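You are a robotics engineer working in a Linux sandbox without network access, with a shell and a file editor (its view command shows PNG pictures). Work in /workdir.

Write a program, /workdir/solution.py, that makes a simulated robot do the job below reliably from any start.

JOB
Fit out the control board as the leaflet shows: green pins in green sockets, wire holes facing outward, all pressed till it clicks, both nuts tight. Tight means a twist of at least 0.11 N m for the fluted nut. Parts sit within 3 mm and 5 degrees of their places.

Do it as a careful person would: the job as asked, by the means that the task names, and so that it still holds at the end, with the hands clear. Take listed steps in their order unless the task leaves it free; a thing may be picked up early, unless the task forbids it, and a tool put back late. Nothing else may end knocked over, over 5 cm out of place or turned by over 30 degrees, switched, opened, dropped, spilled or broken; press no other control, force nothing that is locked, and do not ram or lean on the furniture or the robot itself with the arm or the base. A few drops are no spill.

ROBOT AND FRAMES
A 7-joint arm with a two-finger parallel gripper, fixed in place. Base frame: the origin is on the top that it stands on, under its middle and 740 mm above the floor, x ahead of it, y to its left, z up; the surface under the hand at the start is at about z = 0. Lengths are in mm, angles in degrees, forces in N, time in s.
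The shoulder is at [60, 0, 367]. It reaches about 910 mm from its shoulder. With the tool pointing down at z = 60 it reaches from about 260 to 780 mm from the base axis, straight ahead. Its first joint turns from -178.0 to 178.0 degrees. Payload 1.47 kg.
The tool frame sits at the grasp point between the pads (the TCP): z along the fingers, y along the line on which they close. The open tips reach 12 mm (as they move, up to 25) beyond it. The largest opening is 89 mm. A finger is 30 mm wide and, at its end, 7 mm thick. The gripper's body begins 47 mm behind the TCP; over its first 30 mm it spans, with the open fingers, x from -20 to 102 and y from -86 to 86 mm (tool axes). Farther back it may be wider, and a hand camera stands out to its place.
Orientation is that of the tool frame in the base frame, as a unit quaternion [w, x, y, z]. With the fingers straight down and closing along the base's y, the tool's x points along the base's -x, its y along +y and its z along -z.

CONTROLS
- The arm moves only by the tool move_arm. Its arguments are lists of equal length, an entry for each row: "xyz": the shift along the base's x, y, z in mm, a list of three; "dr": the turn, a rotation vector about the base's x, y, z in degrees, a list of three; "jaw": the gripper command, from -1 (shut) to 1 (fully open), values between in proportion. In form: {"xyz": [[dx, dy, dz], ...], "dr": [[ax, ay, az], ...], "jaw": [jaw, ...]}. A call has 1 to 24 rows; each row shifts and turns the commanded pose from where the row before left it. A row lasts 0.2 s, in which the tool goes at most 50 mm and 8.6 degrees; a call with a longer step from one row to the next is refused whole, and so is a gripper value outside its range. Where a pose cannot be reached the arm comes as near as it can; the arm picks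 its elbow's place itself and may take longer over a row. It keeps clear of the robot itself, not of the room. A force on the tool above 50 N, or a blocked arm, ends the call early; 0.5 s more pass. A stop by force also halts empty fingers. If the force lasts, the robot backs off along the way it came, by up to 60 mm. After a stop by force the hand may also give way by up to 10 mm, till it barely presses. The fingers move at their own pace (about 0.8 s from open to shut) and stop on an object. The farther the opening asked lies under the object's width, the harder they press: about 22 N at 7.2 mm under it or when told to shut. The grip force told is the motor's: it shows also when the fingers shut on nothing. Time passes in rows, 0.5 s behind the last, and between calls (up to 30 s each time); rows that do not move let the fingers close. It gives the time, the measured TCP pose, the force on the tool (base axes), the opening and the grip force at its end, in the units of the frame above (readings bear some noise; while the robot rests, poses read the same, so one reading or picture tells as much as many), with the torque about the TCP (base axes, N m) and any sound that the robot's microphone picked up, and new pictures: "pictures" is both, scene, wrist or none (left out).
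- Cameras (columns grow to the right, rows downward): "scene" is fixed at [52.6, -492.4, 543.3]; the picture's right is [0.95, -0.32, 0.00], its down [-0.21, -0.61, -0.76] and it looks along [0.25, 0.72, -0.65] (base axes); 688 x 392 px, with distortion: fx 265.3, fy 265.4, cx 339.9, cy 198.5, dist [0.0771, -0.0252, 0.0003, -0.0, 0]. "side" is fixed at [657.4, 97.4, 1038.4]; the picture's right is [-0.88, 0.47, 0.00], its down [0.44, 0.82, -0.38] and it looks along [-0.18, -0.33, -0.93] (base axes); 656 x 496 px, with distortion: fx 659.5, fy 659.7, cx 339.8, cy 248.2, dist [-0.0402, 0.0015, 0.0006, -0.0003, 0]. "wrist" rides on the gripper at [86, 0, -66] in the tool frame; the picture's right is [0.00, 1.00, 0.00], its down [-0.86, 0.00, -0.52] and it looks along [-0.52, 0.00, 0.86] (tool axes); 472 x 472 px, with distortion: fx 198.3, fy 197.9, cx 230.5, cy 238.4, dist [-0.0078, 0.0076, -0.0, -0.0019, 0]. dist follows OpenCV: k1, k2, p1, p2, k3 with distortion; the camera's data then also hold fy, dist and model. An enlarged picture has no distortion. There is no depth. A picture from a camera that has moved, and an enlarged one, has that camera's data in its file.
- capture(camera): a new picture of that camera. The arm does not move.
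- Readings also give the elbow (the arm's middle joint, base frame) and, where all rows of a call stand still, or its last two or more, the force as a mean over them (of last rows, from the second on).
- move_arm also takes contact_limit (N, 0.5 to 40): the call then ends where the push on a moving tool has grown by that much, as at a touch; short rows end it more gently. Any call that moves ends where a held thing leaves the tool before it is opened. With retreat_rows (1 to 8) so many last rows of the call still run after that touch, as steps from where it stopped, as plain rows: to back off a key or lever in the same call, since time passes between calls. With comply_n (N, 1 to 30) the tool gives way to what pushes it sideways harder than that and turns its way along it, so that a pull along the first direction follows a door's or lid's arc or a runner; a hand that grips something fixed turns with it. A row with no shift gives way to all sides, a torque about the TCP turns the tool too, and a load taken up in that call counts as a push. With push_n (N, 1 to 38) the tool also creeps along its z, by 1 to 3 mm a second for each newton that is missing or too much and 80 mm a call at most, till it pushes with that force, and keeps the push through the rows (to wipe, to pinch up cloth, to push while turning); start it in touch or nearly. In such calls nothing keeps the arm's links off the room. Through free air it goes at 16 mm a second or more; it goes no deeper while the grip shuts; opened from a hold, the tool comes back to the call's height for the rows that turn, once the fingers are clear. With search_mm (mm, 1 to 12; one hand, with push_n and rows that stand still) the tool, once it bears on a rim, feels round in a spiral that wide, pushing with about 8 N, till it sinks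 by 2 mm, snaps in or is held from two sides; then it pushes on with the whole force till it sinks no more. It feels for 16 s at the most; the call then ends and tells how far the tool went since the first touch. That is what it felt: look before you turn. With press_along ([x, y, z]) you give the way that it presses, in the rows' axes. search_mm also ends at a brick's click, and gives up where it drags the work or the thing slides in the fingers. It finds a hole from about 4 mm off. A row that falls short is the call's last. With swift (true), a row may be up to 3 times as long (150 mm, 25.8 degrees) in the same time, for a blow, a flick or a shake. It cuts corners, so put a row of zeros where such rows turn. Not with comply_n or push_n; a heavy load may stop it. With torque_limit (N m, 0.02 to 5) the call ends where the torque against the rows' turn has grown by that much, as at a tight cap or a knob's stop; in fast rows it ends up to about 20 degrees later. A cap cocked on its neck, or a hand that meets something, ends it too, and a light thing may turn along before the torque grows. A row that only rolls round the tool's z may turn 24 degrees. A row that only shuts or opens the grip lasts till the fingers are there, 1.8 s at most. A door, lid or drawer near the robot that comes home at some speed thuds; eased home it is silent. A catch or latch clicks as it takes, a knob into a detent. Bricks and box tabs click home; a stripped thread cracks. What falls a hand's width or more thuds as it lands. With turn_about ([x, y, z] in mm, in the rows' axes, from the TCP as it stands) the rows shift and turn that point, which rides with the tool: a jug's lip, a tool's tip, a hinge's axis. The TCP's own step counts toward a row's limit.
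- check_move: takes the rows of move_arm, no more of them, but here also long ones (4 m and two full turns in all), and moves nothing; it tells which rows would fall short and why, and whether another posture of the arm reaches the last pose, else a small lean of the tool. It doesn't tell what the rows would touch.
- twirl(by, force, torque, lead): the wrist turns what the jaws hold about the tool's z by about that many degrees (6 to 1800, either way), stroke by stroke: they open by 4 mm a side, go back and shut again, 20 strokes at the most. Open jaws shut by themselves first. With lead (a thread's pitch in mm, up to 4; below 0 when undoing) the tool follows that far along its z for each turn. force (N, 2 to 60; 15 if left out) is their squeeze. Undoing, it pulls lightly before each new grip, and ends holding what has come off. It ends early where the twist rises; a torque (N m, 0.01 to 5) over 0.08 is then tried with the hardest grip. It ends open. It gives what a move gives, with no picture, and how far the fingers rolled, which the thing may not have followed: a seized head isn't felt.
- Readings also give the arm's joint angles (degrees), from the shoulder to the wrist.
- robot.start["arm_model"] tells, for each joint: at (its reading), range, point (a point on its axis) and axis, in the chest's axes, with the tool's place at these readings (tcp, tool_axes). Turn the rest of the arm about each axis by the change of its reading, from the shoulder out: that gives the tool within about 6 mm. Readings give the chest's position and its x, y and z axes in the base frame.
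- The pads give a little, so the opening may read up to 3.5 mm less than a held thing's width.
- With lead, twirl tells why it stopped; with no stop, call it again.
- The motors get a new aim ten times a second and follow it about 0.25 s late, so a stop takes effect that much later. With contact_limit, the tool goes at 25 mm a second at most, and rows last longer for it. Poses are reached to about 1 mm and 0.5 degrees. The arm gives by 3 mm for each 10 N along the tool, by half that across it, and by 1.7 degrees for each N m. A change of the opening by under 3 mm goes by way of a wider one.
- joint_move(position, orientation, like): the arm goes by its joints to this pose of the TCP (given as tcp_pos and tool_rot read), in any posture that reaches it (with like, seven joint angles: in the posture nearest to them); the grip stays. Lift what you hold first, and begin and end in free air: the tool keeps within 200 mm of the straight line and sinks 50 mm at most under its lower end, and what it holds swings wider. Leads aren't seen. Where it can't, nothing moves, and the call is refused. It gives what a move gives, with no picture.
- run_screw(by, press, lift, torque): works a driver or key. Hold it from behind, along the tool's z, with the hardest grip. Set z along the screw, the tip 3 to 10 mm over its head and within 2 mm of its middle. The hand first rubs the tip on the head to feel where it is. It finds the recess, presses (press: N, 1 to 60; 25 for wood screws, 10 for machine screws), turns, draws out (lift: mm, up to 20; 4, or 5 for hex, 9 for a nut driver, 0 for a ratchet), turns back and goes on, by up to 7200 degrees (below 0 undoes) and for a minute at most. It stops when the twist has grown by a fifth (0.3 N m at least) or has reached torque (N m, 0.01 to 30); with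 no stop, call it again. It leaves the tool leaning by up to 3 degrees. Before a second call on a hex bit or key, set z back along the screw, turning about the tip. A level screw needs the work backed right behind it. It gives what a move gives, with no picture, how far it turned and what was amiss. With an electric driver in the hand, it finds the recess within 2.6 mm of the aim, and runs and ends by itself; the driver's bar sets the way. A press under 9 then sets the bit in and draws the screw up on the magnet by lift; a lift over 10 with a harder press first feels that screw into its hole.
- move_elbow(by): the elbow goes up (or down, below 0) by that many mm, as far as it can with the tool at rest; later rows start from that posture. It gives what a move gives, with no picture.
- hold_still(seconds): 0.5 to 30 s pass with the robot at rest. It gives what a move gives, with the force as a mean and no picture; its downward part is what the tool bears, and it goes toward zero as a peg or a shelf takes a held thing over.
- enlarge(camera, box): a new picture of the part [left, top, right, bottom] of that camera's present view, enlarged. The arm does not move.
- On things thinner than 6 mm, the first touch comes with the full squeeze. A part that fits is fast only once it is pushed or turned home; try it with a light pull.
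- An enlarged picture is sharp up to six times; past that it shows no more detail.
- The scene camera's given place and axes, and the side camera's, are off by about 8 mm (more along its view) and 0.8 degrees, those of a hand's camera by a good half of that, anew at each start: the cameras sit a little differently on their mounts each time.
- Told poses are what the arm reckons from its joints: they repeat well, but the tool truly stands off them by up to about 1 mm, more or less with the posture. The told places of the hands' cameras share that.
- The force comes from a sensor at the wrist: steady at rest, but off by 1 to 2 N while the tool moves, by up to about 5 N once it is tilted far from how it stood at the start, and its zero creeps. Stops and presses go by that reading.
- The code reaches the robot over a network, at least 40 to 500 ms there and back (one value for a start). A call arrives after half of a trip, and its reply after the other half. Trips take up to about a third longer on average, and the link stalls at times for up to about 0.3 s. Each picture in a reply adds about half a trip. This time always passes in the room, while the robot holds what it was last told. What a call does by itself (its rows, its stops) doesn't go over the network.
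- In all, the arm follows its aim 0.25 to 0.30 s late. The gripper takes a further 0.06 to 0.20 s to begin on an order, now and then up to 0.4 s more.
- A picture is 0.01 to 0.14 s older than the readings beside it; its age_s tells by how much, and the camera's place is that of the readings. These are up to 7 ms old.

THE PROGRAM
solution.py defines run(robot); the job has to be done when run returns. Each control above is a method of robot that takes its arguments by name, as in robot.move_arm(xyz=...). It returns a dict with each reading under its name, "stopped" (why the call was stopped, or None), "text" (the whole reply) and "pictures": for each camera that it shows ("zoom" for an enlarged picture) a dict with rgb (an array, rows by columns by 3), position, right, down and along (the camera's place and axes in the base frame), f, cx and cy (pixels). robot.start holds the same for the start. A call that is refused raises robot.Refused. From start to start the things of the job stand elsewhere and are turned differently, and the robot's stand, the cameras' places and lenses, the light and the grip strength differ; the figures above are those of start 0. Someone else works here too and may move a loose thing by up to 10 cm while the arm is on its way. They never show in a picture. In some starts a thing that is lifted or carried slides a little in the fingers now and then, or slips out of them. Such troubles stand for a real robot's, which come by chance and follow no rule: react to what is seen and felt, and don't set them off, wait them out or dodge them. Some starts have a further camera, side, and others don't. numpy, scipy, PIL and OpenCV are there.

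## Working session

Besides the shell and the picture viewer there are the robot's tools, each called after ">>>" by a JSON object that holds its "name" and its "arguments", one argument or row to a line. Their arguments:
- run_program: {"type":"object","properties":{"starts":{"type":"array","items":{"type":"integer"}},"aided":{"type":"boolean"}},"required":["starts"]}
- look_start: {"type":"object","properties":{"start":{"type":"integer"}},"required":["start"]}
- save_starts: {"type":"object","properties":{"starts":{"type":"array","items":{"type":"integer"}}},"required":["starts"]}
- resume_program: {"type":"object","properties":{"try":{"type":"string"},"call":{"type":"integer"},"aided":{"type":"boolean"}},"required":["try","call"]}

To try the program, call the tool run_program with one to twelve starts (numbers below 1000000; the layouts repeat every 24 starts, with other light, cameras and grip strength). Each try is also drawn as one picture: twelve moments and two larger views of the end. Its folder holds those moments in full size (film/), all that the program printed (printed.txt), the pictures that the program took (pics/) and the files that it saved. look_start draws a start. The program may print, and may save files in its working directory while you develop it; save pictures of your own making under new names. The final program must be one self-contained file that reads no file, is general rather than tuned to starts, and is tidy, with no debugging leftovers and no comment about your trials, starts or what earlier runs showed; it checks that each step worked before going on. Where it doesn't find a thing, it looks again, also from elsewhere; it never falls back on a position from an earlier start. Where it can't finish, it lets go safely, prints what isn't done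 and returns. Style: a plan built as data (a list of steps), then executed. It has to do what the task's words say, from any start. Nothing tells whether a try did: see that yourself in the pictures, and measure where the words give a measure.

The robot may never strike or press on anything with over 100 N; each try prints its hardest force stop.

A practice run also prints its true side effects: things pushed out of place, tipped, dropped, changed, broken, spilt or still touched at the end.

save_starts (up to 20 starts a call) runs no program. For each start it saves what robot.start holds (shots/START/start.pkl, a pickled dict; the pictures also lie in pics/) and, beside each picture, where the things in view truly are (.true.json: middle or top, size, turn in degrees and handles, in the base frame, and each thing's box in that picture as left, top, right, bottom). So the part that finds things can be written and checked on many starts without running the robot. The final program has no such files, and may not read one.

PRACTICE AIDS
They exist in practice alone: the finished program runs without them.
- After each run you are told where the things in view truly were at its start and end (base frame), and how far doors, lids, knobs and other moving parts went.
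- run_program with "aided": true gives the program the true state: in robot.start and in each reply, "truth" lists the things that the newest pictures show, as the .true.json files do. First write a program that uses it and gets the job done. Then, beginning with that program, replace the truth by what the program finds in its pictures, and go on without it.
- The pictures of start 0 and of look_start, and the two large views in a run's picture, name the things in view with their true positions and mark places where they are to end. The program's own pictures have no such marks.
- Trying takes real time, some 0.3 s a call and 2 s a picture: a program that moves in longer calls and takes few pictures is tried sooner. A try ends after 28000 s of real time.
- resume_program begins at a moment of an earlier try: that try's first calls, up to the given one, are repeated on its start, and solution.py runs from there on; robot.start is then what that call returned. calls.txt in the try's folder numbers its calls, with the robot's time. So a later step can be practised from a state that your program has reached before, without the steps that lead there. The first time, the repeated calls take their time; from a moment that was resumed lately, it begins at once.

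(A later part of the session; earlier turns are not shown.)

```bash
cd /workdir && cat src/i_scout.py
```

```text
# ---------------------------------------------------------------- looking round

DOWNWARD, OUTWARD, FAR_OUT = 0, 25, 45


def stereo_points(first, second, hand):
    """Points in space, and their colours, from two views taken side by side."""
    baseline = second.camera[:3, 3] - first.camera[:3, 3]
    right = baseline / norm(baseline)
    down = np.cross(first.camera[:3, 2] + second.camera[:3, 2], right)
    axes = np.c_[right, down / norm(down), np.cross(right, down / norm(down))]
    span, (width, height) = 128, first.size
    rays = np.dstack([*((np.mgrid[-span:width, 0:height].T - first.size / 2) / first.f).transpose(2, 0, 1), np.ones((height, width + span))]) @ axes.T
    images, masks = [], []
    for view in (first, second):
        pixels = view.project(view.camera[:3, 3] + 500 * rays)
        images.append(np.clip(view.sample(pixels) * 120, 0, 255).astype(np.uint8))
        masks.append(view.shows(pixels, 4) & ~view.lookup(hand, pixels))
    matcher = cv2.StereoSGBM_create(0, span, 5, 600, 2400, 1, 0, 15, 150, 1, cv2.STEREO_SGBM_MODE_HH)
    disparity = matcher.compute(*images) / 16
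    rows, columns = np.nonzero((disparity > 8) & masks[0])
    both = masks[1][rows, np.maximum(columns - disparity[rows, columns].astype(int), 0)]
    rows, columns = rows[both], columns[both]
    points = first.camera[:3, 3] + rays[rows, columns] * first.f * norm(baseline) / disparity[rows, columns, None]
    return points, images[0][rows, columns] / 120 - 0.05


def solid_part(points, cell=10.0):
    """The cells that many points fall in and that hang together in large lumps."""
    cells, counts = np.unique(np.rint(points / cell).astype(int), axis=0, return_counts=True)
    cells = cells[counts >= 3]
    grid = np.zeros(np.ptp(cells, axis=0) + 1, bool)
    index = tuple((cells - cells.min(0)).T)
    grid[index] = True
    lumps = ndimage.label(grid, np.ones((3, 3, 3)))[0][index]
    return cells[np.bincount(lumps)[lumps] > 40] * cell


def unseen_walls(points, views):
    """What reaches up to the rim of all pictures is taken to go on upward."""
    above = points + 50 * UP
    feet = points[~np.any([view.shows(view.project(above)) for view in views], axis=0)]
    walls = (feet[:, None] + np.arange(0, 700, 10)[:, None] * UP).reshape(-1, 3)
    return thinned(walls[walls[:, 2] < 700], 18)


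def blobs(view, mask, least, most, height):
    """Place and area of the patches of a mask whose area in mm² is within bounds; large ones first."""
    closed = cv2.morphologyEx(mask.astype(np.uint8), cv2.MORPH_CLOSE, np.ones((3, 3)))
    _, _, stats, centres = cv2.connectedComponentsWithStats(closed)
    places = view.on_level(centres, height)[1:]
    areas = stats[1:, cv2.CC_STAT_AREA] * (view.depth(places) / view.f) ** 2
    return [(places[k], areas[k]) for k in np.argsort(-areas) if least < areas[k] < most]


def stands_free(spot, area, view, bare):
    return view.lookup(bare, view.project(ring(spot, 0.75 * np.sqrt(area) + 9))).mean() > 0.3


def silhouette(scene, view, margin=0):
    """The pixels that the bodies of a scene may cover."""
    mask = np.zeros(view.size[::-1], np.uint8)
    for body, pose in scene:
        if view.depth(apply(pose, body.points)).min() > 20:
            cv2.fillConvexPoly(mask, cv2.convexHull(view.project(apply(pose, body.points)).astype(np.int32)), 1)
    return cv2.dilate(mask, np.ones((2 * margin + 1,) * 2)) > 0


class Scout:
    """Moves the hand about, maps the bench and finds the board and the parts."""

    def __init__(self, arm, eye, room):
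        self.arm, self.eye, self.room, self.pairs, self.tiles, self.level = arm, eye, room, {}, {}, None
        self.bearing = heading(arm.pose[:3, 3] - arm.kinematics.foot)

    def station(self, bearing, lean):
        place = shift(*self.arm.kinematics.foot) @ turn(z=bearing) @ shift(450 if lean else 370, 0, 345)
        return place @ turn(z=180) @ turn(y=lean) @ TOOL_DOWN

    def viewpoint(self, target, yaw, lean, distance):
        tool = turn(z=yaw) @ turn(y=lean) @ TOOL_DOWN
        return shift(*(target - apply(tool @ self.eye.mount, [0, 0, distance]))) @ tool

    def stations(self):
        return [(self.bearing + a, OUTWARD) for a in (-50, -25, 0, 25, 50)] + [(self.bearing + a, DOWNWARD) for a in (45, 15, -15, -45)]

    def way_to(self, goal, joints, load):
        """Poses and postures that lead to a goal, over higher ground where the direct way is not clear; or None."""
        arm, room = self.arm, self.room
        boxes, points = hand_boxes(arm.opening, arm.opening), room.obstacles()
        boxes = boxes if load is None else np.r_[boxes, [[load.min(0), load.max(0)]]]
        raised = [shift(z=np.clip(260 - pose[2, 3], 0, 110)) @ pose for pose in (arm.pose, goal)]
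        up, down = [(pose, arm.kinematics.refine(pose, near)) for pose, near in zip(raised, (arm.joints, joints))]
        high = [(pose, room.posture(pose)) for pose in (self.station(self.bearing, DOWNWARD) @ shift(z=60), self.station(self.bearing, DOWNWARD))]
        detours = [[], [up], [down], [up, down]] + [way for top in high for way in ([top], [up, top], [top, down], [up, top, down])]
        for extra, detour in product((22, 6), detours):
            legs = detour + [(goal, joints)]
            postures = [arm.joints] + [posture for _, posture in legs]
            if all(p is not None for p in postures) and all(room.way_is_clear(a, b, boxes, points, extra) for a, b in zip(postures, postures[1:])):
                return legs
        return None

    def travel(self, goal, joints=None, load=None):
        """Takes the hand to a pose in free air; where it is hemmed in, it first feels its way upward."""
        arm, joints = self.arm, self.room.posture(goal) if joints is None else joints
        if joints is None:
            raise Trouble("the hand can't get there")
        legs = self.way_to(goal, joints, load)
        if legs is None and arm.pose[2, 3] < 250:
            arm.move(shift(z=100) @ arm.pose, pace=5, contact_limit=8)
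            legs = self.way_to(goal, joints, load)
        if legs is None:
            raise Trouble("no clear way was found")
        for pose, posture in legs:
            arm.swing(posture, pose)

    def visit(self, goal):
        """Takes the empty hand to a pose from which to look; False if there is no room or no way."""
        if room_ahead(goal, hand_boxes(FULL_OPENING, FULL_OPENING), self.room.obstacles() + [0, 0, 0, 20], 0, np.zeros(1))[0] < 0:
            return False
        try:
            self.travel(goal)
        except Trouble:
            return False
        return True

    def take_pair(self, bearing, lean):
        views = [self.eye.whole_view() for aside in (-3.5, 3.5) if self.visit(self.station(bearing + aside, lean))]
        if len(views) == 2:
            self.pairs[bearing, lean] = views, self.eye.hand_mask(views[1]), self.eye.error
        return len(views) == 2

    def map_tall_things(self):
        found = []
        for views, hand, error in self.pairs.values():
            found.append(stereo_points(*[view.moved(inv(error) @ self.eye.error) for view in views], hand)[0])
        points = np.concatenate(found)
        self.level = solid_part(points[np.abs(points[:, 2]) < 10] * [1, 1, 0])
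        points = points[(points[:, 2] > 28) & (norm(points - self.arm.kinematics.foot, axis=1) < 1050)]
        for body, pose in self.room.scene():
            points = points[~is_within(body, pose, points, 22)]
        points = solid_part(points)
        far = points[norm((points - self.arm.kinematics.foot)[:, :2], axis=1) > 350]
        self.room.set_tall(np.r_[points, unseen_walls(far, [views[0] for views, _, _ in self.pairs.values()])])

    def learn_bench_colour(self, views, hand):
        points, colours = stereo_points(*views, hand)
        level = colours[np.abs(points[:, 2]) < 22]
        if len(level) > 5000:
            self.eye.bench = np.median(level, axis=0) * views[0].bench
        return len(level) > 5000

    def spot_board(self, sag):
        view = self.eye.whole_view()
        for place, _ in blobs(view, colour_evidence(view.image)[..., COLOUR_NAMES.index("pcb")] > 0.3, 2500, 30000, PCB_TOP):
            sighting = search(BOARD, [np.eye(4)], self.eye.look(place, 165), place, 70, sag=sag)
            if sighting.quality > 0.45 and sighting.agreement > 0.4:
                return sighting.pose
        return None

    def find_board(self):
        for aside in (0, 30, -30, 60, -60, 90, -90, 15, -15, 45, -45):
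            place = (self.bearing + aside, OUTWARD)
            if self.take_pair(*place) and self.learn_bench_colour(*self.pairs[place][:2]):
                self.room.board = self.spot_board(8)
                if self.room.board is not None:
                    return
        raise Trouble("the control board was not found")

    def calibrate(self):
        """Measures how the camera sits on the hand, from the board seen from several sides."""
        eye, room = self.eye, self.room
        flat = levelled(room.board, BOARD_LEVEL)
        target, sightings, leeway = apply(flat, [0, -15, PCB_TOP]), [], [8, 8, 8, 1, 1, 1.5]
        for yaw, lean in ((180, 25), (215, 0), (260, 0), (300, 0), (180, 0), (140, 0), (100, 0), (60, 0)):
            if self.visit(self.viewpoint(target, self.bearing + yaw, lean, 300)):
                view = eye.look(target, 105)
                sighting = sight(BOARD, room.board, view, leeway, slack=12 if len(sightings) < 3 else 5)
                fit = fit_pose(BOARD, sighting.pose, view, leeway, reaches=(4, 3))
                if fit.quality > 0.58:
                    sightings.append((eye.records[-1][1], view.camera, fit))
                    room.board = eye.learn_error(sightings, flat)
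        if len(sightings) < 3:
            raise Trouble("the board was not seen clearly from enough sides")

    def station_view(self, bearing, lean):
        """A picture of the bench from a station, or None if the hand can't get there."""
        if not self.visit(self.station(bearing, lean)):
            return None
        return self.eye.enlarge(self.eye.width * np.array([0.5, 0.29 if lean else 0.38]), self.eye.width / 4)

    def bare_mask(self, view):
        return ~self.eye.hand_mask(view) & (colour_evidence(view.image)[..., 1:].max(-1) < 0.25)

    def is_known(self, kind, spot):
        return any(is_within(t.kind.body, t.pose, [spot], 4)[0] for t in self.room.loose if t.kind is not BRACKET or kind is BRACKET)

    def hunt(self, wanted, place, any_rest):
        """Takes a closer look at each patch of a wanted colour that shows from a station, and strikes off the parts found."""
        view = self.station_view(*place)
        if view is None:
            return
        evidence, bare = colour_evidence(view.image), self.bare_mask(view)
        hidden = self.eye.hand_mask(view) | silhouette(self.room.board_scene(), view)
        for kind in list(dict.fromkeys(wanted)):
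            body, mask = kind.body, (evidence[..., kind.colours].max(-1) > 0.3) & ~hidden
            for spot, area in blobs(view, mask, 0.15 * body.radius ** 2, 4 * body.radius ** 2, body.middle[2] / 2):
                if kind in wanted and not self.is_known(kind, spot) and stands_free(spot, area, view, bare):
                    close = self.eye.look(spot, 1.4 * body.radius + 10)
                    others = [(fingers_body(self.arm.opening), self.arm.pose)] + self.room.scene()
                    sighting = search(body, kind.rests if any_rest else kind.rests[:1], close, spot, 0.5 * body.radius + 5, others)
                    if sighting.is_convincing():
                        self.room.loose.append(Thing(kind, sighting.pose))
                        wanted.remove(kind)
        self.tiles[place] = view, bare

    def map_clutter(self):
        """Sorts the bench into bare places and those where something unknown lies."""
        grid = np.mgrid[-900:900:3.0, -900:900:3.0, 3:4].reshape(3, -1).T + self.arm.kinematics.foot
        seen, bare = np.zeros((2, len(grid)), bool)
        for view, mask in self.tiles.values():
            pixels = view.project(grid)
            shown = view.shows(pixels) & (view.depth(grid) > 50)
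            seen[shown] |= ~view.lookup(silhouette(self.room.scene(), view, 3), pixels[shown])
            bare[shown] |= view.lookup(mask, pixels[shown])
        unknown = (seen & ~bare).reshape(600, 600)
        unknown = ndimage.binary_opening(unknown, np.ones((2, 2))) & ~ndimage.binary_erosion(unknown, iterations=5)
        unknown, bare = grid[unknown.ravel()], thinned(grid[bare], 15)
        for body, pose in self.room.scene():
            unknown = unknown[~is_within(body, pose, unknown, 6)]
        self.room.clutter = thinned(unknown, 4) + 7 * UP
        tree = KDTree(self.level)
        self.room.bare = bare[np.all([tree.query(bare + offset)[0] < 20 for offset in ring(0, 45)[::3]], axis=0)]

    def look_down_on(self, place, radius, distance=340):
        """A picture from well above a place, or None if the hand can't get there."""
        bearing = heading(place - self.arm.kinematics.foot)
        for lean, yaw in product((15, 35), (180, 220, 140, 260, 100)):
            if self.visit(self.viewpoint(place, bearing + yaw, lean, distance)):
                self.arm.grip(FULL_OPENING)
                return self.eye.look(place, radius)
        return None

    def follow_board(self):
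        """Makes sure of the board's place, and looks round for it if it has been moved."""
        room, known = self.room, self.room.board
        view = self.look_down_on(apply(known, [0, -15, PCB_TOP]), 125)
        if view:
            sighting = sight_board(known, view, [5, 5, 0.3, 0.15, 0.15, 3], room.scene()[1:], 10)
            if sighting.quality > 0.55 and sighting.agreement > 0.4:
                return room.move_board(sighting.pose)
        for place in sorted(self.stations(), key=lambda place: abs(place[0] - self.bearing)):
            pose = self.spot_board(0.5) if self.visit(self.station(*place)) else None
            if pose is not None:
                return room.move_board(pose)
        raise Trouble("the control board was not found again")

    def leads(self, kind, view, near):
        """The places of patches of the kind's colour that nothing known explains, on the bench or on the board; near ones first."""
        if view is None:
            return []
        body, scene, bare, spots = kind.body, self.room.scene(), self.bare_mask(view), []
        evidence = colour_evidence(view.image)[..., kind.colours].max(-1)
        mask = (evidence > 0.3 + np.maximum(explained(view, scene), 0)) & ~self.eye.hand_mask(view)
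        for spot, area in blobs(view, ndimage.binary_opening(mask, np.ones((3, 3))), 0.15 * body.radius ** 2, 4 * body.radius ** 2, 0):
            depth = min(cast(scene, view, view.project([spot]))[0][0], view.depth(spot))
            spot += (view.camera[:3, 3] - spot) * (1 - (depth - 6) / view.depth(spot))
            on_bench = (norm(self.room.bare - spot, axis=1) < 70).any() and stands_free(spot, area, view, bare)
            if (on_bench or self.room.is_over_board(spot, 10)) and not self.is_known(kind, spot):
                spots.append(spot)
        return sorted(spots, key=lambda spot: norm((spot - near)[:2]))[:4]

    def likenesses(self, kind, place):
        """Where something on the board round a place is shaped like the part, if anywhere."""
        place = np.r_[place[:2], PCB_TOP + 12]
        view = self.room.is_over_board(place, 10) and self.look_down_on(place, kind.body.radius + 40, kind.body.radius + 190)
        if not view:
            return []
        sighting = search_askew(kind.body, view, place, 35, [(fingers_body(self.arm.opening), self.arm.pose)] + self.room.scene())
        return [apply(sighting.pose, kind.body.middle)] if sighting.merit() > 0.4 else []

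    def examine(self, kind, spot):
        """Looks from close by whether a part lies at a spot, in whatever way; True if it does."""
        body, room = kind.body, self.room
        radius, within = 1.4 * body.radius + 10, 0.5 * body.radius + 5
        view = self.look_down_on(spot, radius, 150 + radius) or self.look_down_on(spot, radius)
        if view is None:
            return False
        scene = [(fingers_body(self.arm.opening), self.arm.pose)] + room.scene()
        best = flat = search(body, kind.rests, view, spot, within, scene)
        on_board = room.is_over_board(apply(flat.pose, body.middle), 3)
        if on_board or room.is_over_board(spot, body.radius) or 0.4 < flat.merit() < 0.7:
            askew = search_askew(body, view, spot, within, scene)
            best = askew if on_board or askew.merit() > flat.merit() + 0.1 else flat
        thing = Thing(kind, best.pose, askew=best is not flat)
        if not best.is_convincing() or self.is_known(kind, thing.middle()):
            return False
        for aside in (80, -80) if thing.askew else ():
            if self.visit(shift(*aside * room.board[:3, 0]) @ self.arm.pose):
                thing.pose = triangulated(body, thing.pose, view, self.eye.look(thing.middle(), radius), room.scene())
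                break
        room.loose.append(thing)
        return True

    def seek(self, kind, near, aside=0):
        """Looks again for a part: round a place, on the board, from every station, then closely all over the board; True if it is found."""
        def spots():
            yield from self.likenesses(kind, near)
            yield from self.leads(kind, self.look_down_on(near, 170), near)
            yield from self.leads(kind, self.look_down_on(self.room.board[:3, 3], 130, 240), near)
            for bearing, lean in sorted(self.stations(), key=lambda place: norm(self.station(*place)[:2, 3] - near[:2])):
                yield from self.leads(kind, self.station_view(bearing + aside, lean), near)
            tiles = apply(self.room.board, list(product((-62, 0, 62), (-58, 0, 58), [0])))
            for tile in sorted(tiles, key=lambda tile: norm(tile - near)):
                yield from self.likenesses(kind, tile + aside)

        examined = []
        for spot in spots():
            if all(norm(spot - other) > 10 for other in examined):
                examined.append(spot)
                if self.examine(kind, spot):
                    return True
        return False

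    def survey(self, kinds):
        self.arm.move(shift(z=max(0.0, 380 - self.arm.pose[2, 3])) @ self.arm.pose)
        self.find_board()
        self.bearing = heading(self.room.board[:3, 3] - self.arm.kinematics.foot)
        for place in [(self.bearing + a, FAR_OUT) for a in (35, 0, -35)] + self.stations():
            self.take_pair(*place)
        self.map_tall_things()
        self.calibrate()
        self.map_tall_things()
        wanted = list(kinds)
        for place in self.stations():
            self.hunt(wanted, place, False)
        for place in self.stations():
            if wanted:
                self.hunt(wanted, (place[0] + 12, place[1]), True)
        self.map_tall_things()
        self.map_clutter()
```

```bash
cd /workdir && cat src/k_fit.py src/l_plan.py
```

```text
# ---------------------------------------------------------------- fitting parts

TIGHT, THREAD_PITCH, STROKE, NUT_WIDTH = 0.15, 0.8, 160, 20.7
SEARCH_RADII, SLOT_STEPS = (1.5, 2, 3), (0, 1.2, -1.2, 0)
SNUG, ROUGHLY_HOME, TRIES = 1.0, 2.5, 20


class Step:
    """A part to be fitted.

    seat: its pose on the board. rise: how far above that it first meets its socket or stud.
    put: brings the held part there. fasten: makes it fast once it stands there, if it needs that.
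    """

    def __init__(self, name, kind, seat, rise, put, fasten=None):
        self.name, self.kind, self.seat, self.rise, self.put, self.fasten = name, kind, seat, rise, put, fasten


class Fitter(Hand):
    """Carries out the steps of the plan, and tries again where one goes wrong."""

    def check_place(self, step, slack):
        self.check_board((self.room.board @ step.seat)[:3, 3] + step.rise * UP, max(55, step.kind.body.radius + 10), slack)

    def line_up(self, step, seat):
        """Brings the held part to just above its place; gives the height of the TCP when it is home."""
        hold, room = self.hold, self.room
        for gap, slack, tries in ((7, 5, 1), (3, 2, 6)):
            self.check_room(room.board @ seat)
            self.check_place(step, slack)
            self.feel_way(hold.tool_for(room.board @ shift(z=step.rise + gap) @ seat), tries)
        return hold.tool_for(room.board @ seat)[2, 3]

    def height_left(self, seat, slack):
        """How far the held part still is above its seat; endlessly far if it has gone aside by more than the slack."""
        if not self.arm.clicked:
            self.arm.wait()
        if self.arm.clicked:
            return 0.0
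        self.check_hold()
        offset = (inv(self.room.board @ seat) @ self.arm.pose @ self.hold.pose)[:3, 3]
        return max(offset[2], 0.0) if norm(offset[:2]) < slack else np.inf

    def lift_off(self, step, home):
        """Takes the held part off its socket or stud again; False if it sticks."""
        return not self.arm.move(shift(z=home + step.rise + 12 - self.arm.pose[2, 3]) @ self.arm.pose, pace=2, contact_limit=8)

    def lower_in(self, step, seat, force, bite=2, slack=3.5, must_click=False):
        """Lowers the held part into its socket or onto its stud, at least by the bite, and lets go.

        Where it lands on the rim it is pushed, then made to feel round, then lined up anew.
        One that must click, and gets all the way down without, has gone beside its socket.
        """
        arm, rim = self.arm, step.rise - bite
        self.hover(self.hold.tool_for(self.room.board @ seat))
        for radius in SEARCH_RADII:
            home = self.line_up(step, seat)
            self.lower(home - 5, force)
            if rim < self.height_left(seat, slack) < np.inf:
                self.push(force)
                if rim < self.height_left(seat, slack) < np.inf:
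                    self.push(force, search_mm=radius)
                if not arm.clicked:
                    self.lower(home - 5, force / 2)
                if not arm.clicked:
                    self.check_place(step, 6)
            if must_click and not arm.clicked:
                self.push(force + 5)
            left = self.height_left(seat, slack)
            if arm.clicked or left < rim and (not must_click or radius == SEARCH_RADII[-1] and left > 1.2):
                return self.let_go(self.room.board @ shift(z=left) @ seat)
            if not self.lift_off(step, home):
                break
        raise Trouble("the part found no way in")

    def slot_in(self, step, seat):
        """Lowers a fuse's blades into their slot and lets go; where they meet the rim, it is tried a little to either side."""
        self.hover(self.hold.tool_for(self.room.board @ seat))
        for aside in SLOT_STEPS:
            home = self.line_up(step, shift(x=aside) @ seat)
            self.lower(home - 5, 4)
            if self.height_left(seat, 3) < step.rise - 0.7 and not self.arm.clicked:
                self.push(8)
            left = self.height_left(seat, 3)
            if self.arm.clicked or 1.5 < left < step.rise - 1.4:
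                return self.let_go(self.room.board @ shift(z=left) @ seat)
            if not self.lift_off(step, home):
                break
        raise Trouble("the fuse found no way in")

    def click_on(self, step, seat):
        self.lower_in(step, seat, 9, must_click=True)

    def push_on(self, step, seat):
        self.lower_in(step, seat, 14, must_click=True)

    def plug_in(self, step, seat):
        self.lower_in(step, seat, 9)

    def slip_on(self, step, seat):
        self.lower_in(step, seat, 5, bite=10, slack=7)

    def press_home(self, step, thing):
        """Presses on the part's top with the fingertips, unless it has clicked already."""
        arm, body = self.arm, step.kind.body
        if arm.clicked:
            return
        opening = max(0.0, 2 * body.high[:2].min() - 16)
        thing.pose = self.room.board @ step.seat
        tops = [shift(z=body.high[2] + tip_reach(opening)) @ turn(z=yaw) @ TOOL_DOWN for yaw in (0, 180, 25, -25, 155, -155)]
        top = next((top for top in tops if self.has_room(shift(z=3) @ thing.pose @ top, opening, opening)), None)
        if top is None:
            raise Trouble("there is no room to press the part")
        arm.grip(opening)
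        self.hover(thing.pose @ top)
        self.check_board(thing.pose[:3, 3], 55, 3)
        tool = self.room.board @ step.seat @ top
        for force in (14, 24):
            self.feel_way(shift(z=step.rise + 3) @ tool, tries=3)
            self.lower(tool[2, 3] - 3 - 0.3 * force, force)
            if arm.clicked:
                break
        self.draw_back()
        if not (thing.has_clicked or "snap" in arm.sounds):
            raise Trouble("the part did not click home")

    def has_turning_room(self, tool):
        sweep = [turned_about(tool[:3, 3], z=-yaw) @ tool for yaw in range(-10, STROKE + 20, 20)]
        return self.room.posture(*sweep) is not None and all(self.has_room(pose, NUT_WIDTH + 10, NUT_WIDTH + 12) for pose in sweep)

    def turned_for_strokes(self, step, tool):
        """The nut's seat, turned so that the tool (a pose in the nut's frame) has room for whole strokes from there."""
        seats = [step.seat @ turn(z=yaw) for yaw in range(0, 360, 15)]
        seats.sort(key=lambda seat: norm(six_of(inv(self.arm.pose) @ self.room.board @ seat @ tool)[3:]))
        seat = next((seat for seat in seats if self.has_turning_room(self.room.board @ shift(z=2) @ seat @ tool)), None)
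        if seat is None:
            raise Trouble("there is no room to turn the nut")
        return seat

    def start_thread(self, step, _):
        """Sets the held nut on its stud and gives it a first turn under a light push."""
        arm, hold = self.arm, self.hold
        seat = self.turned_for_strokes(step, inv(hold.pose))
        self.hover(hold.tool_for(self.room.board @ seat))
        self.lower(self.line_up(step, seat), 3)
        if not self.is_holding():
            raise Trouble("the nut has slipped out of the fingers")
        place = self.room.board @ shift(z=step.rise - 1) @ seat
        arm.rows(np.zeros((20, 3)), [[0, 0, -STROKE / 20]] * 20, push_n=4, turn_about=((place - arm.pose)[:3, 3] * [1, 1, 0]).tolist())
        self.let_go(place @ turn(z=-STROKE))

    def tighten(self, step, thing):
        """Runs the nut down its stud till the twist has risen to what is asked."""
        grip = shift(z=4.5 + tip_reach(NUT_WIDTH)) @ TOOL_DOWN
        for _ in range(4):
            seat = self.turned_for_strokes(step, grip)
            self.arm.grip(NUT_WIDTH + 10)
            self.hover(self.room.board @ seat @ grip)
            self.gap_seen(step, thing)
            self.feel_way(shift(z=15) @ self.room.board @ seat @ grip)
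            self.feel_way(self.room.board @ seat @ grip, tries=3)
            tight = self.arm.twirl(1300, TIGHT, THREAD_PITCH)
            self.draw_back()
            if tight:
                return
        raise Trouble("the nut did not get tight")

    def gap_seen(self, step, thing):
        """How far above or beside its place the part's top is seen to be."""
        room, body = self.room, step.kind.body
        self.check_board((room.board @ step.seat)[:3, 3], max(55, body.radius + 10), 5)
        seat = room.board @ step.seat
        view, others = self.look_at(body, seat), self.scene(thing)
        guesses = product((0, 4), (0, 12, 24)) if step.kind is NUT else [(0, 0)]
        best = max((sight(body, seat @ shift(z=height) @ turn(z=yaw), view, [0.5, 0.5, 2, 1, 1, 3], others) for height, yaw in guesses),
                   key=Sighting.merit)
        if best.merit() < (0.35 if thing.has_clicked else 0.65):
            raise Trouble("the part is not seen in its place")
        gap = (best.pose - seat) @ [0, 0, body.high[2], 1]
        return max(gap[2], norm(gap[:2]))

    def standing_in(self, step):
        """The loose part that is seen to stand in the step's place, unless it has been tried enough to make it fast."""
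        room, body = self.room, step.kind.body
        for thing in [thing for thing in room.loose if thing.kind is step.kind and thing.tries < 2]:
            if norm((thing.middle() - (room.board @ step.seat)[:3, 3])[:2]) < 8 and self.scout.look_down_on(thing.middle(), 60, 220):
                self.check_board(thing.middle(), 70, 5)
                self.look_again(thing, 4)
                offsets = [six_of(inv(room.board @ step.seat @ alike) @ thing.pose) for alike in step.kind.symmetries]
                aside, tilt = (3, 15) if thing.has_clicked else (1.6, 8)
                if any(norm(offset[:2]) < aside and norm(offset[3:5]) < tilt and abs(offset[5]) < 20 for offset in offsets):
                    return thing
        return None

    def choose(self, step):
        """The part to take for a step, and how; one that lies on the board comes first."""
        room = self.room
        if all(thing.kind is not step.kind for thing in room.loose):
            if not any(self.scout.seek(step.kind, room.board[:3, 3], aside) for aside in (12, -12)):
                raise Defeat(f"no {step.kind.name} was found")
        things = [thing for thing in room.loose if thing.kind is step.kind]
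        things = list(filter(room.is_on_board, things)) or things
        things.sort(key=lambda thing: abs(norm(thing.middle() - self.arm.kinematics.foot) - 500))
        for shunned, share, thing in product([self.shunned, ()] if self.shunned else [()], (1, 0.6), things):
            carry = None if thing.askew else Planner(room, thing, step.seat, share * step.kind.firm, shunned).first_carry()
            if carry:
                return thing, carry
        for thing in things:
            carry = Planner(room, thing, step.seat, 0, self.shunned).rough_carry()
            if carry:
                return thing, carry
        self.drag_clear(things[0])
        for thing in things:
            self.lose(thing)
        raise Trouble(f"the {step.kind.name} could not be gripped where it lay")

    def fetch(self, step):
        """Takes a part to the step's place, with a new grip on the way where that is needed."""
        for _ in range(8):
            (thing, carry), board = self.choose(step), self.room.board
            if not self.pick_up(thing, carry):
                continue
            if self.heed_pops():
                raise Trouble("a fitted part has come loose")
            if carry.goal is None:
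                self.lay_aside()
                self.seek_lost()
            elif carry.goal.onward:
                self.set_down(carry.goal.pose, carry.goal.rest)
            else:
                self.arm.sounds.clear()
                step.put(self, step, inv(board) @ carry.goal.pose)
                return thing
        raise Trouble("the part could not be brought into a fit grip")

    def heed_pops(self):
        """Where something was heard to come loose, the clicked parts next to the fingers count as loose again."""
        room, before = self.room, len(self.room.fitted)
        while self.arm.pops:
            fingers = KDTree(self.arm.pops.pop())
            for step in [step for step in room.fitted if step.fasten is Fitter.press_home]:
                if fingers.query(apply(room.board @ step.seat, step.kind.body.outline))[0].min() < 5:
                    room.doubt(step)
        return len(room.fitted) < before

    def attempt(self, step):
        self.arm.sounds.clear()
        thing = self.standing_in(step) or self.fetch(step)
        thing.tries += 1
        if step.fasten:
            step.fasten(self, step, thing)
        thing.has_clicked |= "snap" in self.arm.sounds
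        if self.gap_seen(step, thing) > (SNUG if thing.has_clicked and thing.tries < 2 else ROUGHLY_HOME):
            raise Trouble("the part does not sit home")
        self.room.accept(step, thing)
        self.shunned.clear()

    def look_over(self, steps):
        """Looks once more at fitted parts; one that has been pushed up or over since counts as loose again."""
        for step in steps:
            if self.scout.look_down_on((self.room.board @ step.seat)[:3, 3], 60, 200):
                thing = self.room.doubt(step)
                with suppress(Trouble):
                    if self.gap_seen(step, thing) < SNUG:
                        self.room.accept(step, thing)

    def seek_lost(self):
        while self.lost:
            thing = self.lost.pop()
            self.scout.seek(thing.kind, thing.middle() * [1, 1, 0])

    def recover(self):
        self.free_hand()
        self.scout.follow_board()
        self.seek_lost()

    def still_to_do(self, plan):
        self.heed_pops()
        return [step for step in plan if step not in self.room.fitted]

    def work_through(self, plan):
        failures, upset = Counter(), False
        while self.still_to_do(plan):
            step = self.still_to_do(plan)[0]
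            try:
                if upset:
                    self.recover()
                self.attempt(step)
                upset = False
            except Trouble as trouble:
                print(f"{step.name}: {trouble}")
                self.shunned.append(self.aim)
                failures[step], upset = failures[step] + 1, True
                if failures[step] == TRIES:
                    raise Defeat(f"{step.name} failed {TRIES} times") from trouble

    def withdraw(self):
        """Leaves the hand empty and clear of the board."""
        for _ in range(3):
            try:
                self.free_hand()
                return self.scout.travel(self.scout.station(self.scout.bearing, DOWNWARD))
            except Trouble as trouble:
                print(f"withdrawing: {trouble}")
                self.shunned.append(self.aim)
        if self.is_holding():
            self.lower(15, 2.5)
            self.let_go(self.arm.pose @ self.hold.pose)


# ---------------------------------------------------------------- the plan

def module(name, kind, socket, put=Fitter.click_on):
    return Step(name, kind, shift(*socket) @ shift(z=-6.1), 6.1, put, Fitter.press_home)


def plug(name, kind, socket, depth, put=Fitter.plug_in):
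    return Step(name, kind, shift(*socket, POCKET_TOP - depth), depth, put, Fitter.press_home)


def on_studs(name, kind, place, height, put=Fitter.slip_on, fasten=None):
    return Step(name, kind, shift(*place, height), STUD_TOP - height, put, fasten)


BRACKET_MIDDLE, SPACER_TOP = np.mean(STUDS, axis=0), PCB_TOP + 31.8
BRACKET_TOP = SPACER_TOP + 8
PLAN = [
    module("driver in X", AXIS_DRIVER, DRIVER_SOCKETS[0]),
    module("driver in Y", AXIS_DRIVER, DRIVER_SOCKETS[1]),
    module("driver in Z", AXIS_DRIVER, DRIVER_SOCKETS[2]),
    module("driver in E0", EXTRUDER_DRIVER, DRIVER_SOCKETS[3]),
    module("driver in E1", EXTRUDER_DRIVER, DRIVER_SOCKETS[4]),
    plug("terminal block in IN", GREEN_TERMINAL, TERMINAL_SOCKETS[0], 8),
    plug("terminal block in BED", GREEN_TERMINAL, TERMINAL_SOCKETS[1], 8),
    plug("terminal block in HOT", ORANGE_TERMINAL, TERMINAL_SOCKETS[2], 8),
    plug("fuse in 15A", BLUE_FUSE, FUSE_SOCKETS[0], 6.7, Fitter.slot_in),
    plug("fuse in 10A", RED_FUSE, FUSE_SOCKETS[1], 6.7, Fitter.slot_in),
    module("radio module", RADIO, RADIO_SOCKET, Fitter.push_on),
    on_studs("first spacer", SPACER, STUDS[0], PCB_TOP),
    on_studs("second spacer", SPACER, STUDS[1], PCB_TOP),
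    on_studs("fan bracket", BRACKET, BRACKET_MIDDLE, SPACER_TOP),
    on_studs("first nut", NUT, STUDS[0], BRACKET_TOP, Fitter.start_thread, Fitter.tighten),
    on_studs("second nut", NUT, STUDS[1], BRACKET_TOP, Fitter.start_thread, Fitter.tighten),
    Step("fan", FAN, shift(*BRACKET_MIDDLE, BRACKET_TOP), 5, Fitter.click_on, Fitter.press_home),
]


def run(robot):
    fitter = Fitter(robot)
    try:
        fitter.scout.survey([step.kind for step in PLAN])
        fitter.work_through(PLAN)
        fitter.look_over([step for step in PLAN if step.put in (Fitter.plug_in, Fitter.slot_in)])
        fitter.work_through(PLAN)
    except (Trouble, Defeat) as trouble:
        print(f"Stopped: {trouble}.")
    fitter.withdraw()
    undone = [step.name for step in fitter.still_to_do(PLAN)]
    print("Not done: " + ", ".join(undone) if undone else "The board is fitted out.")
```

```bash
cd /workdir && cat src/dx_find.py && ls runs | tail -8 && grep -n "DROPPED\|TROUBLE\|triangulated" runs/032_start26/log.txt | cut -c1-200 | head -80
```

```text
def shows_own_colour(colour, normal):
    """White and metal take on the colour of what is round them, unless they face upward."""
    return (normal[:, 2] > 0.6) | ~np.isin(colour, [COLOUR_NAMES.index("white"), COLOUR_NAMES.index("metal")])


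def agreement(body, pose, view, others=()):
    """How well the picture's colours bear out the body at this pose, and over what area in mm²."""
    corners = view.project(apply(pose, body.points))
    low, high = np.maximum(corners.min(0), 0), np.minimum(corners.max(0), view.size - 1)
    if (high - low < 4).any():
        return -1.0, 0.0
    step = (high - low).max() / 64
    pixels = np.mgrid[low[0]:high[0]:step, low[1]:high[1]:step].reshape(2, -1).T
    depth, colour, normal, index = cast([(body, pose)] + list(others), view, pixels)
    own = (index == 0) & shows_own_colour(colour, normal)
    if own.sum() < 20:
        return -1.0, 0.0
    evidence = colour_evidence(view.sample(pixels[None, own])[0])
    return evidence[np.arange(own.sum()), colour[own]].mean(), ((step * depth[own] / view.f) ** 2).sum()


def slide_by_colour(body, poses, view, within, level=None):
    """Slides each pose over the bench to where the colours suit it best, against a level for each pixel; the best come first."""
    middle = apply(poses[0], body.middle)
    scale = view.f / view.depth(middle)
    cells, spare = 20, int(np.ceil(within / body.radius * 18))
    step, centre = body.radius * scale / 18, view.project(middle)
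    wide = centre + step * np.mgrid[-cells - spare:cells + spare + 1, -cells - spare:cells + spare + 1].T
    level = 0 if level is None else view.lookup(cv2.GaussianBlur(level, (0, 0), step / 2), wide)[..., None]
    evidence = (colour_evidence(view.sample(wide, step / 2)) - level) * view.shows(wide, 0)[..., None]
    window = wide[spare:-spare, spare:-spare].reshape(-1, 2)
    ranked = []
    for pose in poses:
        _, colour, normal, index = cast([(body, pose)], view, window)
        own, score = (index == 0) & shows_own_colour(colour, normal), np.zeros((2 * spare + 1,) * 2, np.float32)
        for k in np.unique(colour[own]):
            stencil = (own & (colour == k)).astype(np.float32).reshape(2 * cells + 1, -1)
            score += cv2.matchTemplate(np.ascontiguousarray(evidence[..., k]), stencil, cv2.TM_CCORR)
        _, best, _, place = cv2.minMaxLoc(score)
        ends = view.on_level(centre + step * np.array([[spare, spare], place]) - step * spare, middle[2])
        ranked.append((best, shift(*(ends[1] - ends[0])) @ pose))
    return [pose for _, pose in sorted(ranked, key=lambda entry: -entry[0])]


class Sighting(namedtuple("Sighting", "pose quality agreement area")):
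    """A fitted pose, with how well the edges and the colours bear it out."""

    def merit(self):
        return self.quality + 0.3 * self.agreement

    def support(self):
        return max(self.agreement, 0) * self.area * (0.3 + self.quality)

    def sharp_support(self):
        return self.support() * self.quality

    def is_convincing(self):
        return self.merit() > 0.6 and self.agreement > 0.12


def sight(body, pose, view, leeway, others=(), slack=2.5):
    """Fits a body whose edges are expected within so many mm, and rates the result."""
    reach = int(np.clip(slack * view.f / view.depth(apply(pose, body.middle)), 5, 60))
    reaches = [r for r in (reach, reach // 2, reach // 4) if r > 4] + [4]
    fit = fit_pose(body, pose, view, leeway, others, reaches)
    return Sighting(fit.pose, fit.quality, *agreement(body, fit.pose, view, others))


def unlike(poses, count):
    """The first so many poses that are turned well away from each other."""
    chosen = []
    for pose in poses:
        if len(chosen) < count and all(norm(six_of(inv(other) @ pose)[3:]) > 25 for other in chosen):
            chosen.append(pose)
    return chosen


def search(body, rests, view, near, within, others=(), sag=0.5):
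    """Finds a body that lies in one of its resting poses, turned any way, near a place on the bench."""
    trials = [shift(*near[:2]) @ turn(z=yaw) @ rest for rest in rests for yaw in range(0, 360, 15)]
    sightings = []
    for lead in unlike(slide_by_colour(body, trials, view, within), 2 + len(rests)):
        finer = [turned_about(apply(lead, body.middle), z=angle) @ lead for angle in (-9, -6, -3, 0, 3, 6, 9)]
        pose = slide_by_colour(body, finer, view, body.radius / 6)[0]
        sightings.append(sight(body, pose, view, [5, 5, sag, 0.5, 0.5, 8], others, body.radius / 25 + 1.5))
    return max(sightings, key=Sighting.support)


def explained(view, scene):
    """For each pixel, from -1 to 1: how well the scene accounts for it. Glare counts with the smooth patch of board round it."""
    _, colour, _, index = cast(scene, view, np.mgrid[0:view.size[0]:2.0, 0:view.size[1]:2.0].T.reshape(-1, 2))
    due = np.where(index < 0, 0, colour).reshape(-1, (view.size[0] + 1) // 2)
    evidence, level = colour_evidence(view.image), np.full(view.size[::-1], -1, np.float32)
    for k in np.unique(due):
        near = cv2.resize(cv2.dilate((due == k).astype(np.uint8), np.ones((5, 5))), view.size.tolist()) > 0
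        level[near] = np.maximum(level, evidence[..., k])[near]
    detail = np.subtract(*[cv2.GaussianBlur(np.log(view.image), (0, 0), blur) for blur in (1.2, 4)])
    smooth = norm(np.gradient(detail, axis=(0, 1)), axis=0).max(-1) < 0.02
    patches = ndimage.label(ndimage.binary_opening(smooth, np.ones((3, 3))))[0]
    blue = np.minimum(level, evidence[..., COLOUR_NAMES.index("pcb")]) > 0.3
    on_board = np.bincount(patches.ravel(), blue.ravel()) > 0.15 * np.bincount(patches.ravel())
    return np.where(on_board[patches] & (patches > 0), np.maximum(level, 0.8), level)


def relief(scene, low, high, spacing):
    """A grid of points on the top of the scene or the bench, between two corners."""
    grid, source = np.mgrid[low[0]:high[0]:spacing, low[1]:high[1]:spacing, 0:1][..., 0].transpose(1, 2, 0), low + 1e5 * UP
    depth = trace(scene, source, grid.reshape(-1, 3) - source)[0].reshape(grid.shape[:2])
    return grid + np.maximum(source[2] * (1 - depth), BENCH_TOP)[..., None] * UP


def settled(body, pose, view, scene):
    """Moves a body along the line of sight till it rests on the scene or the bench."""
    ray = view.camera[:3, 3] - apply(pose, body.middle)
    ray, points = ray / ray[2], apply(pose, thinned(body.outline, 2.5))
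    rises = BENCH_TOP - points[:, 2].min() + np.arange(0, 75, 0.5)
    points = points + rises[:, None, None] * ray
    low = points.min((0, 1)) - 2
    heights = ndimage.minimum_filter(relief(scene, low, points.max((0, 1)) + 2, 1.0)[..., 2], 3)
    sunk = heights[tuple(np.rint(points - low).astype(int).T[:2])].T > points[..., 2] + 0.3
    return shift(*rises[sunk.sum(1).argmin()] * ray) @ pose


def search_askew(body, view, near, within, scene):
    """Finds a body that lies any way near a point, on or against the things of a scene."""
    downs = [apply(turn(z=137.5 * k), [np.sqrt(1 - z * z), 0, z]) for k, z in enumerate(np.linspace(-1, 1, 70))]
    trials = [shift(*near) @ turn(z=yaw) @ facing_down(down) @ shift(*-body.middle) for down in downs for yaw in range(0, 360, 20)]
    sightings = []
    for pose in unlike(slide_by_colour(body, trials, view, within, explained(view, scene)), 24):
        for leeway in ([3, 3, 0.5, 12, 12, 12], [2, 2, 0.3, 4, 4, 4]):
            sighting = sight(body, settled(body, pose, view, scene), view, leeway, scene)
            pose = sighting.pose
        sightings.append(sighting)
    for rested in sorted(sightings, key=Sighting.sharp_support)[-4:]:
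        free = sight(body, rested.pose, view, [3, 3, 4, 6, 6, 6], scene)
        if free.quality > rested.quality + 0.06:
            sightings.append(free)
    return max(sightings, key=Sighting.sharp_support)


def triangulated(body, pose, first, second, scene):
    """Moves a body along the first view's line of sight to where the second shows it, and fits it to both."""
    ray = first.camera[:3, 3] - apply(pose, body.middle)
    rivals = [sight(body, shift(*step * ray / norm(ray)) @ pose, second, [0.7, 0.7, 0.7, 3, 3, 3], scene, 1.5) for step in range(-14, 7, 2)]
    best = max(rivals, key=Sighting.merit)
    if not best.is_convincing():
        return pose
    for _ in range(3):
        frame, pose = shift(*apply(best.pose, body.middle)), best.pose
        fits = [fit_pose(body, pose, view, [2, 2, 2, 4, 4, 4], scene, (6, 4)) for view in (first, second)]
        pulls = [fit.information @ six_of(inv(frame) @ fit.pose @ inv(pose) @ frame) for fit in fits]
        change = np.linalg.solve(sum(fit.information for fit in fits) + 0.05 * np.eye(6), sum(pulls))
        best = best._replace(pose=frame @ motion(change) @ inv(frame) @ pose)
    return best.pose


Marks = namedtuple("Marks", "points normals")


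def edge_marks(body, pose, view, fingers, scene):
    """Those edges of a held body that show clearly, away from the fingers and from edges behind; in the fingers' frame."""
    edges = visible_edges(body, pose, [fingers], view)
    if not len(edges.points):
        return Marks(edges.points, edges.normals)
    found, strength = edge_peaks(edge_response(view, edges, 6), np.zeros(len(edges.points)), 3.0)
    pixels, depth = edges.pixels + found[:, None] * edges.normals, view.depth(apply(pose, edges.points))
    clear = np.all([cast([(body, pose), fingers], view, pixels + [aside, 0])[3] != 1 for aside in (-7, 7)], axis=0)
    clear &= np.equal(*[cast(scene, view, pixels + aside * edges.normals)[1] for aside in (-9, 9)]) & (strength > 0.5)
    points = apply(inv(fingers[1]), view.camera[:3, 3] + view.rays(pixels) * depth[:, None])
    return Marks(points[clear], edges.normals[clear])


def slide_of(marks, view, tool):
    """The shift between the pads that lays the marks best on the picture's edges, and how much better than none.

    Weight and pressing both act along the vertical, so that a level shift needs more evidence.
    """
    logs = np.log(view.image) @ SHADE_BLIND.astype(np.float32)
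    ray = (marks.points.mean(0) - apply(inv(tool), view.camera[:3, 3])) * [1, 0, 1]
    ways = np.array([np.cross(ray, [0, 1, 0]), ray]) / norm(ray)

    def merits(image, slides):
        pixels = view.project(apply(tool, marks.points + slides[:, None]))
        sides = [cv2.remap(image, (pixels + k * marks.normals).astype(np.float32), None, cv2.INTER_LINEAR, borderMode=cv2.BORDER_REPLICATE)
                 for k in (-6, -2, 2, 6)]
        steps = norm(np.diff(sides, axis=0), axis=-1)
        peaks = np.maximum(steps[1] - 0.25 * (steps[0] + steps[2]), 0)
        return (peaks / (peaks + 0.08)).mean(1) - 0.004 * norm(slides, axis=1) - 0.025 * norm(slides @ tool[:2, :3].T, axis=1)

    best = np.zeros(3)
    for blur, across, along in ((2.0, np.linspace(-7.2, 7.2, 49), np.linspace(-6, 6, 13)), (1.0, np.linspace(-0.5, 0.5, 13), np.linspace(-1.8, 1.8, 13))):
        image, slides = cv2.GaussianBlur(logs, (0, 0), blur), best + np.array(list(product(across, along))) @ ways
        best = slides[merits(image, slides).argmax()]
    return shift(*best), np.diff(merits(image, np.array([np.zeros(3), best])))[0]


030_start26
030_start28
030_start29
030_start32
031_start26
031_start28
032_start26
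032_start28
68:[47] DROPPED driver in Y hover at [265.71 435.87 119.49]
69:[47] !! check_hold TROUBLE the axis driver has slipped out of the fingers
70:[47] !! line_up TROUBLE the axis driver has slipped out of the fingers
71:[47] !! attempt TROUBLE the axis driver has slipped out of the fingers
88:[62]   triangulated AXIS_DRIVER moved [-0.99 -0.62 -1.93] tilt 6 TRUE axis driver d [0.67 0.11 0.01] yaw -73.0 tilt 0
235:[169] DROPPED driver in E1 low at [274.97 355.8   59.43]
236:[169] !! check_hold TROUBLE the extruder driver has slipped out of the fingers
237:[169] !! line_up TROUBLE the extruder driver has slipped out of the fingers
238:[169] !! attempt TROUBLE the extruder driver has slipped out of the fingers
319:[241]   triangulated EXTRUDER_DRIVER moved [-2.15 -2.2  -9.08] tilt 1 TRUE extruder driver d [-0.11 -0.11 -0.48] yaw -83.0 tilt 0
343:[254] !! attempt TROUBLE a fitted part has come loose
398:[296] !! look_again TROUBLE the extruder driver is not where it was expected
399:[296] !! standing_in TROUBLE the extruder driver is not where it was expected
400:[296] !! attempt TROUBLE the extruder driver is not where it was expected
425:[319]   triangulated EXTRUDER_DRIVER moved [-0.02  0.12  0.1 ] tilt 165 TRUE extruder driver d [ 0.08  0.19 -0.61] yaw -83.0 tilt 165
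528:[390] !! attempt TROUBLE the arm did not get there: the held thing left the tool; the commanded pose is now the measured one
600:[443] !! attempt TROUBLE the arm did not get there: None
634:[467] !! set_down TROUBLE the hand was stopped: stopped in row 4: the force on the tool changed by as much as was asked; the commanded pose now lies on the row's line, as far along as the tool got
635:[467] !! attempt TROUBLE the hand was stopped: stopped in row 4: the force on the tool changed by as much as was asked; the commanded pose now lies on the row's line, as far along as the tool got
862:[632] DROPPED terminal block in BED hover at [207.74 480.29 108.92]
863:[632] !! check_hold TROUBLE the green terminal block has slipped out of the fingers
864:[632] !! line_up TROUBLE the green terminal block has slipped out of the fingers
865:[632] !! attempt TROUBLE the green terminal block has slipped out of the fingers
882:[647]   triangulated GREEN_TERMINAL moved [0. 0. 0.] tilt 160 TRUE terminal block d [-4.57 27.83  1.28] yaw -83.0 tilt 0
903:[658] !! look_again TROUBLE the green terminal block is not where it was expected
904:[658] !! attempt TROUBLE the green terminal block is not where it was expected
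921:[673]   triangulated GREEN_TERMINAL moved [0. 0. 0.] tilt 169 TRUE terminal block d [-5.16 27.04 -3.65] yaw -83.0 tilt 0
952:[692] !! close_on TROUBLE the fingers did not close on the green terminal block as planned
953:[692] !! attempt TROUBLE the fingers did not close on the green terminal block as planned
978:[709] !! look_again TROUBLE the green terminal block is not where it was expected
979:[709] !! attempt TROUBLE the green terminal block is not where it was expected
996:[724]   triangulated GREEN_TERMINAL moved [-1.26 -1.88 -6.95] tilt 173 TRUE terminal block d [-3.4  30.27  6.79] yaw -83.0 tilt 0
1036:[747] !! attempt TROUBLE the green terminal block did not come up with the hand
1056:[765]   triangulated GREEN_TERMINAL moved [0. 0. 0.] tilt 171 TRUE terminal block d [-5.37 28.11  0.35] yaw -82.0 tilt 0
1077:[776] !! look_again TROUBLE the green terminal block is not where it was expected
1078:[776] !! attempt TROUBLE the green terminal block is not where it was expected
1095:[791]   triangulated GREEN_TERMINAL moved [0. 0. 0.] tilt 171 TRUE terminal block d [-5.03 28.08 -0.12] yaw -82.0 tilt 0
1116:[802] !! look_again TROUBLE the green terminal block is not where it was expected
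1117:[802] !! attempt TROUBLE the green terminal block is not where it was expected
1134:[817]   triangulated GREEN_TERMINAL moved [-0.54 -2.21 -8.09] tilt 170 TRUE terminal block d [-4.69 30.51  8.05] yaw -82.0 tilt 0
1145:[823] !! look_again TROUBLE the green terminal block is not where it was expected
1146:[823] !! standing_in TROUBLE the green terminal block is not where it was expected
1147:[823] !! attempt TROUBLE the green terminal block is not where it was expected
1164:[838]   triangulated GREEN_TERMINAL moved [0. 0. 0.] tilt 159 TRUE terminal block d [-5.19 26.97 -1.39] yaw -82.0 tilt 0
1185:[849] !! look_again TROUBLE the green terminal block is not where it was expected
1186:[849] !! attempt TROUBLE the green terminal block is not where it was expected
1203:[864]   triangulated GREEN_TERMINAL moved [-1.78 -2.   -8.16] tilt 168 TRUE terminal block d [-3.5  29.97  9.  ] yaw -82.0 tilt 0
1224:[875] !! look_again TROUBLE the green terminal block is not where it was expected
1225:[875] !! attempt TROUBLE the green terminal block is not where it was expected
1242:[890]   triangulated GREEN_TERMINAL moved [0. 0. 0.] tilt 169 TRUE terminal block d [-5.26 27.68 -0.12] yaw -82.0 tilt 0
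1263:[901] !! look_again TROUBLE the green terminal block is not where it was expected
1264:[901] !! attempt TROUBLE the green terminal block is not where it was expected
1281:[916]   triangulated GREEN_TERMINAL moved [0. 0. 0.] tilt 171 TRUE terminal block d [-5.25 28.14 -0.17] yaw -82.0 tilt 0
1302:[927] !! look_again TROUBLE the green terminal block is not where it was expected
1303:[927] !! attempt TROUBLE the green terminal block is not where it was expected
1320:[942]   triangulated GREEN_TERMINAL moved [0. 0. 0.] tilt 161 TRUE terminal block d [-5.42 28.01 -0.79] yaw -82.0 tilt 0
1341:[953] !! look_again TROUBLE the green terminal block is not where it was expected
1342:[953] !! attempt TROUBLE the green terminal block is not where it was expected
1359:[968]   triangulated GREEN_TERMINAL moved [-1.94 -1.26 -9.9 ] tilt 170 TRUE terminal block d [-3.45 29.2   9.83] yaw -82.0 tilt 0
1380:[979] !! look_again TROUBLE the green terminal block is not where it was expected
1381:[979] !! attempt TROUBLE the green terminal block is not where it was expected
1398:[994]   triangulated GREEN_TERMINAL moved [-1.26 -1.6  -7.25] tilt 172 TRUE terminal block d [-4.04 29.65  7.1 ] yaw -82.0 tilt 0
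1419:[1005] !! look_again TROUBLE the green terminal block is not where it was expected
1420:[1005] !! attempt TROUBLE the green terminal block is not where it was expected
1437:[1020]   triangulated GREEN_TERMINAL moved [0. 0. 0.] tilt 159 TRUE terminal block d [-5.56 27.43 -0.91] yaw -82.0 tilt 0
1458:[1031] !! look_again TROUBLE the green terminal block is not where it was expected
1459:[1031] !! attempt TROUBLE the green terminal block is not where it was expected
1476:[1046]   triangulated GREEN_TERMINAL moved [0. 0. 0.] tilt 161 TRUE terminal block d [-5.32 26.9  -1.27] yaw -82.0 tilt 0
1507:[1065] !! close_on TROUBLE the fingers did not close on the green terminal block as planned
1508:[1065] !! attempt TROUBLE the fingers did not close on the green terminal block as planned
1533:[1082] !! look_again TROUBLE the green terminal block is not where it was expected
1534:[1082] !! attempt TROUBLE the green terminal block is not where it was expected
1551:[1097]   triangulated GREEN_TERMINAL moved [-1.49 -2.85 -8.77] tilt 172 TRUE terminal block d [-3.88 31.02  8.6 ] yaw -82.0 tilt 0
1572:[1108] !! look_again TROUBLE the green terminal block is not where it was expected
1573:[1108] !! attempt TROUBLE the green terminal block is not where it was expected
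1590:[1123]   triangulated GREEN_TERMINAL moved [-1.11 -1.88 -7.51] tilt 171 TRUE terminal block d [-3.98 30.28  7.14] yaw -82.0 tilt 0
1622:[1142] !! attempt TROUBLE the green terminal block did not come up with the hand
```

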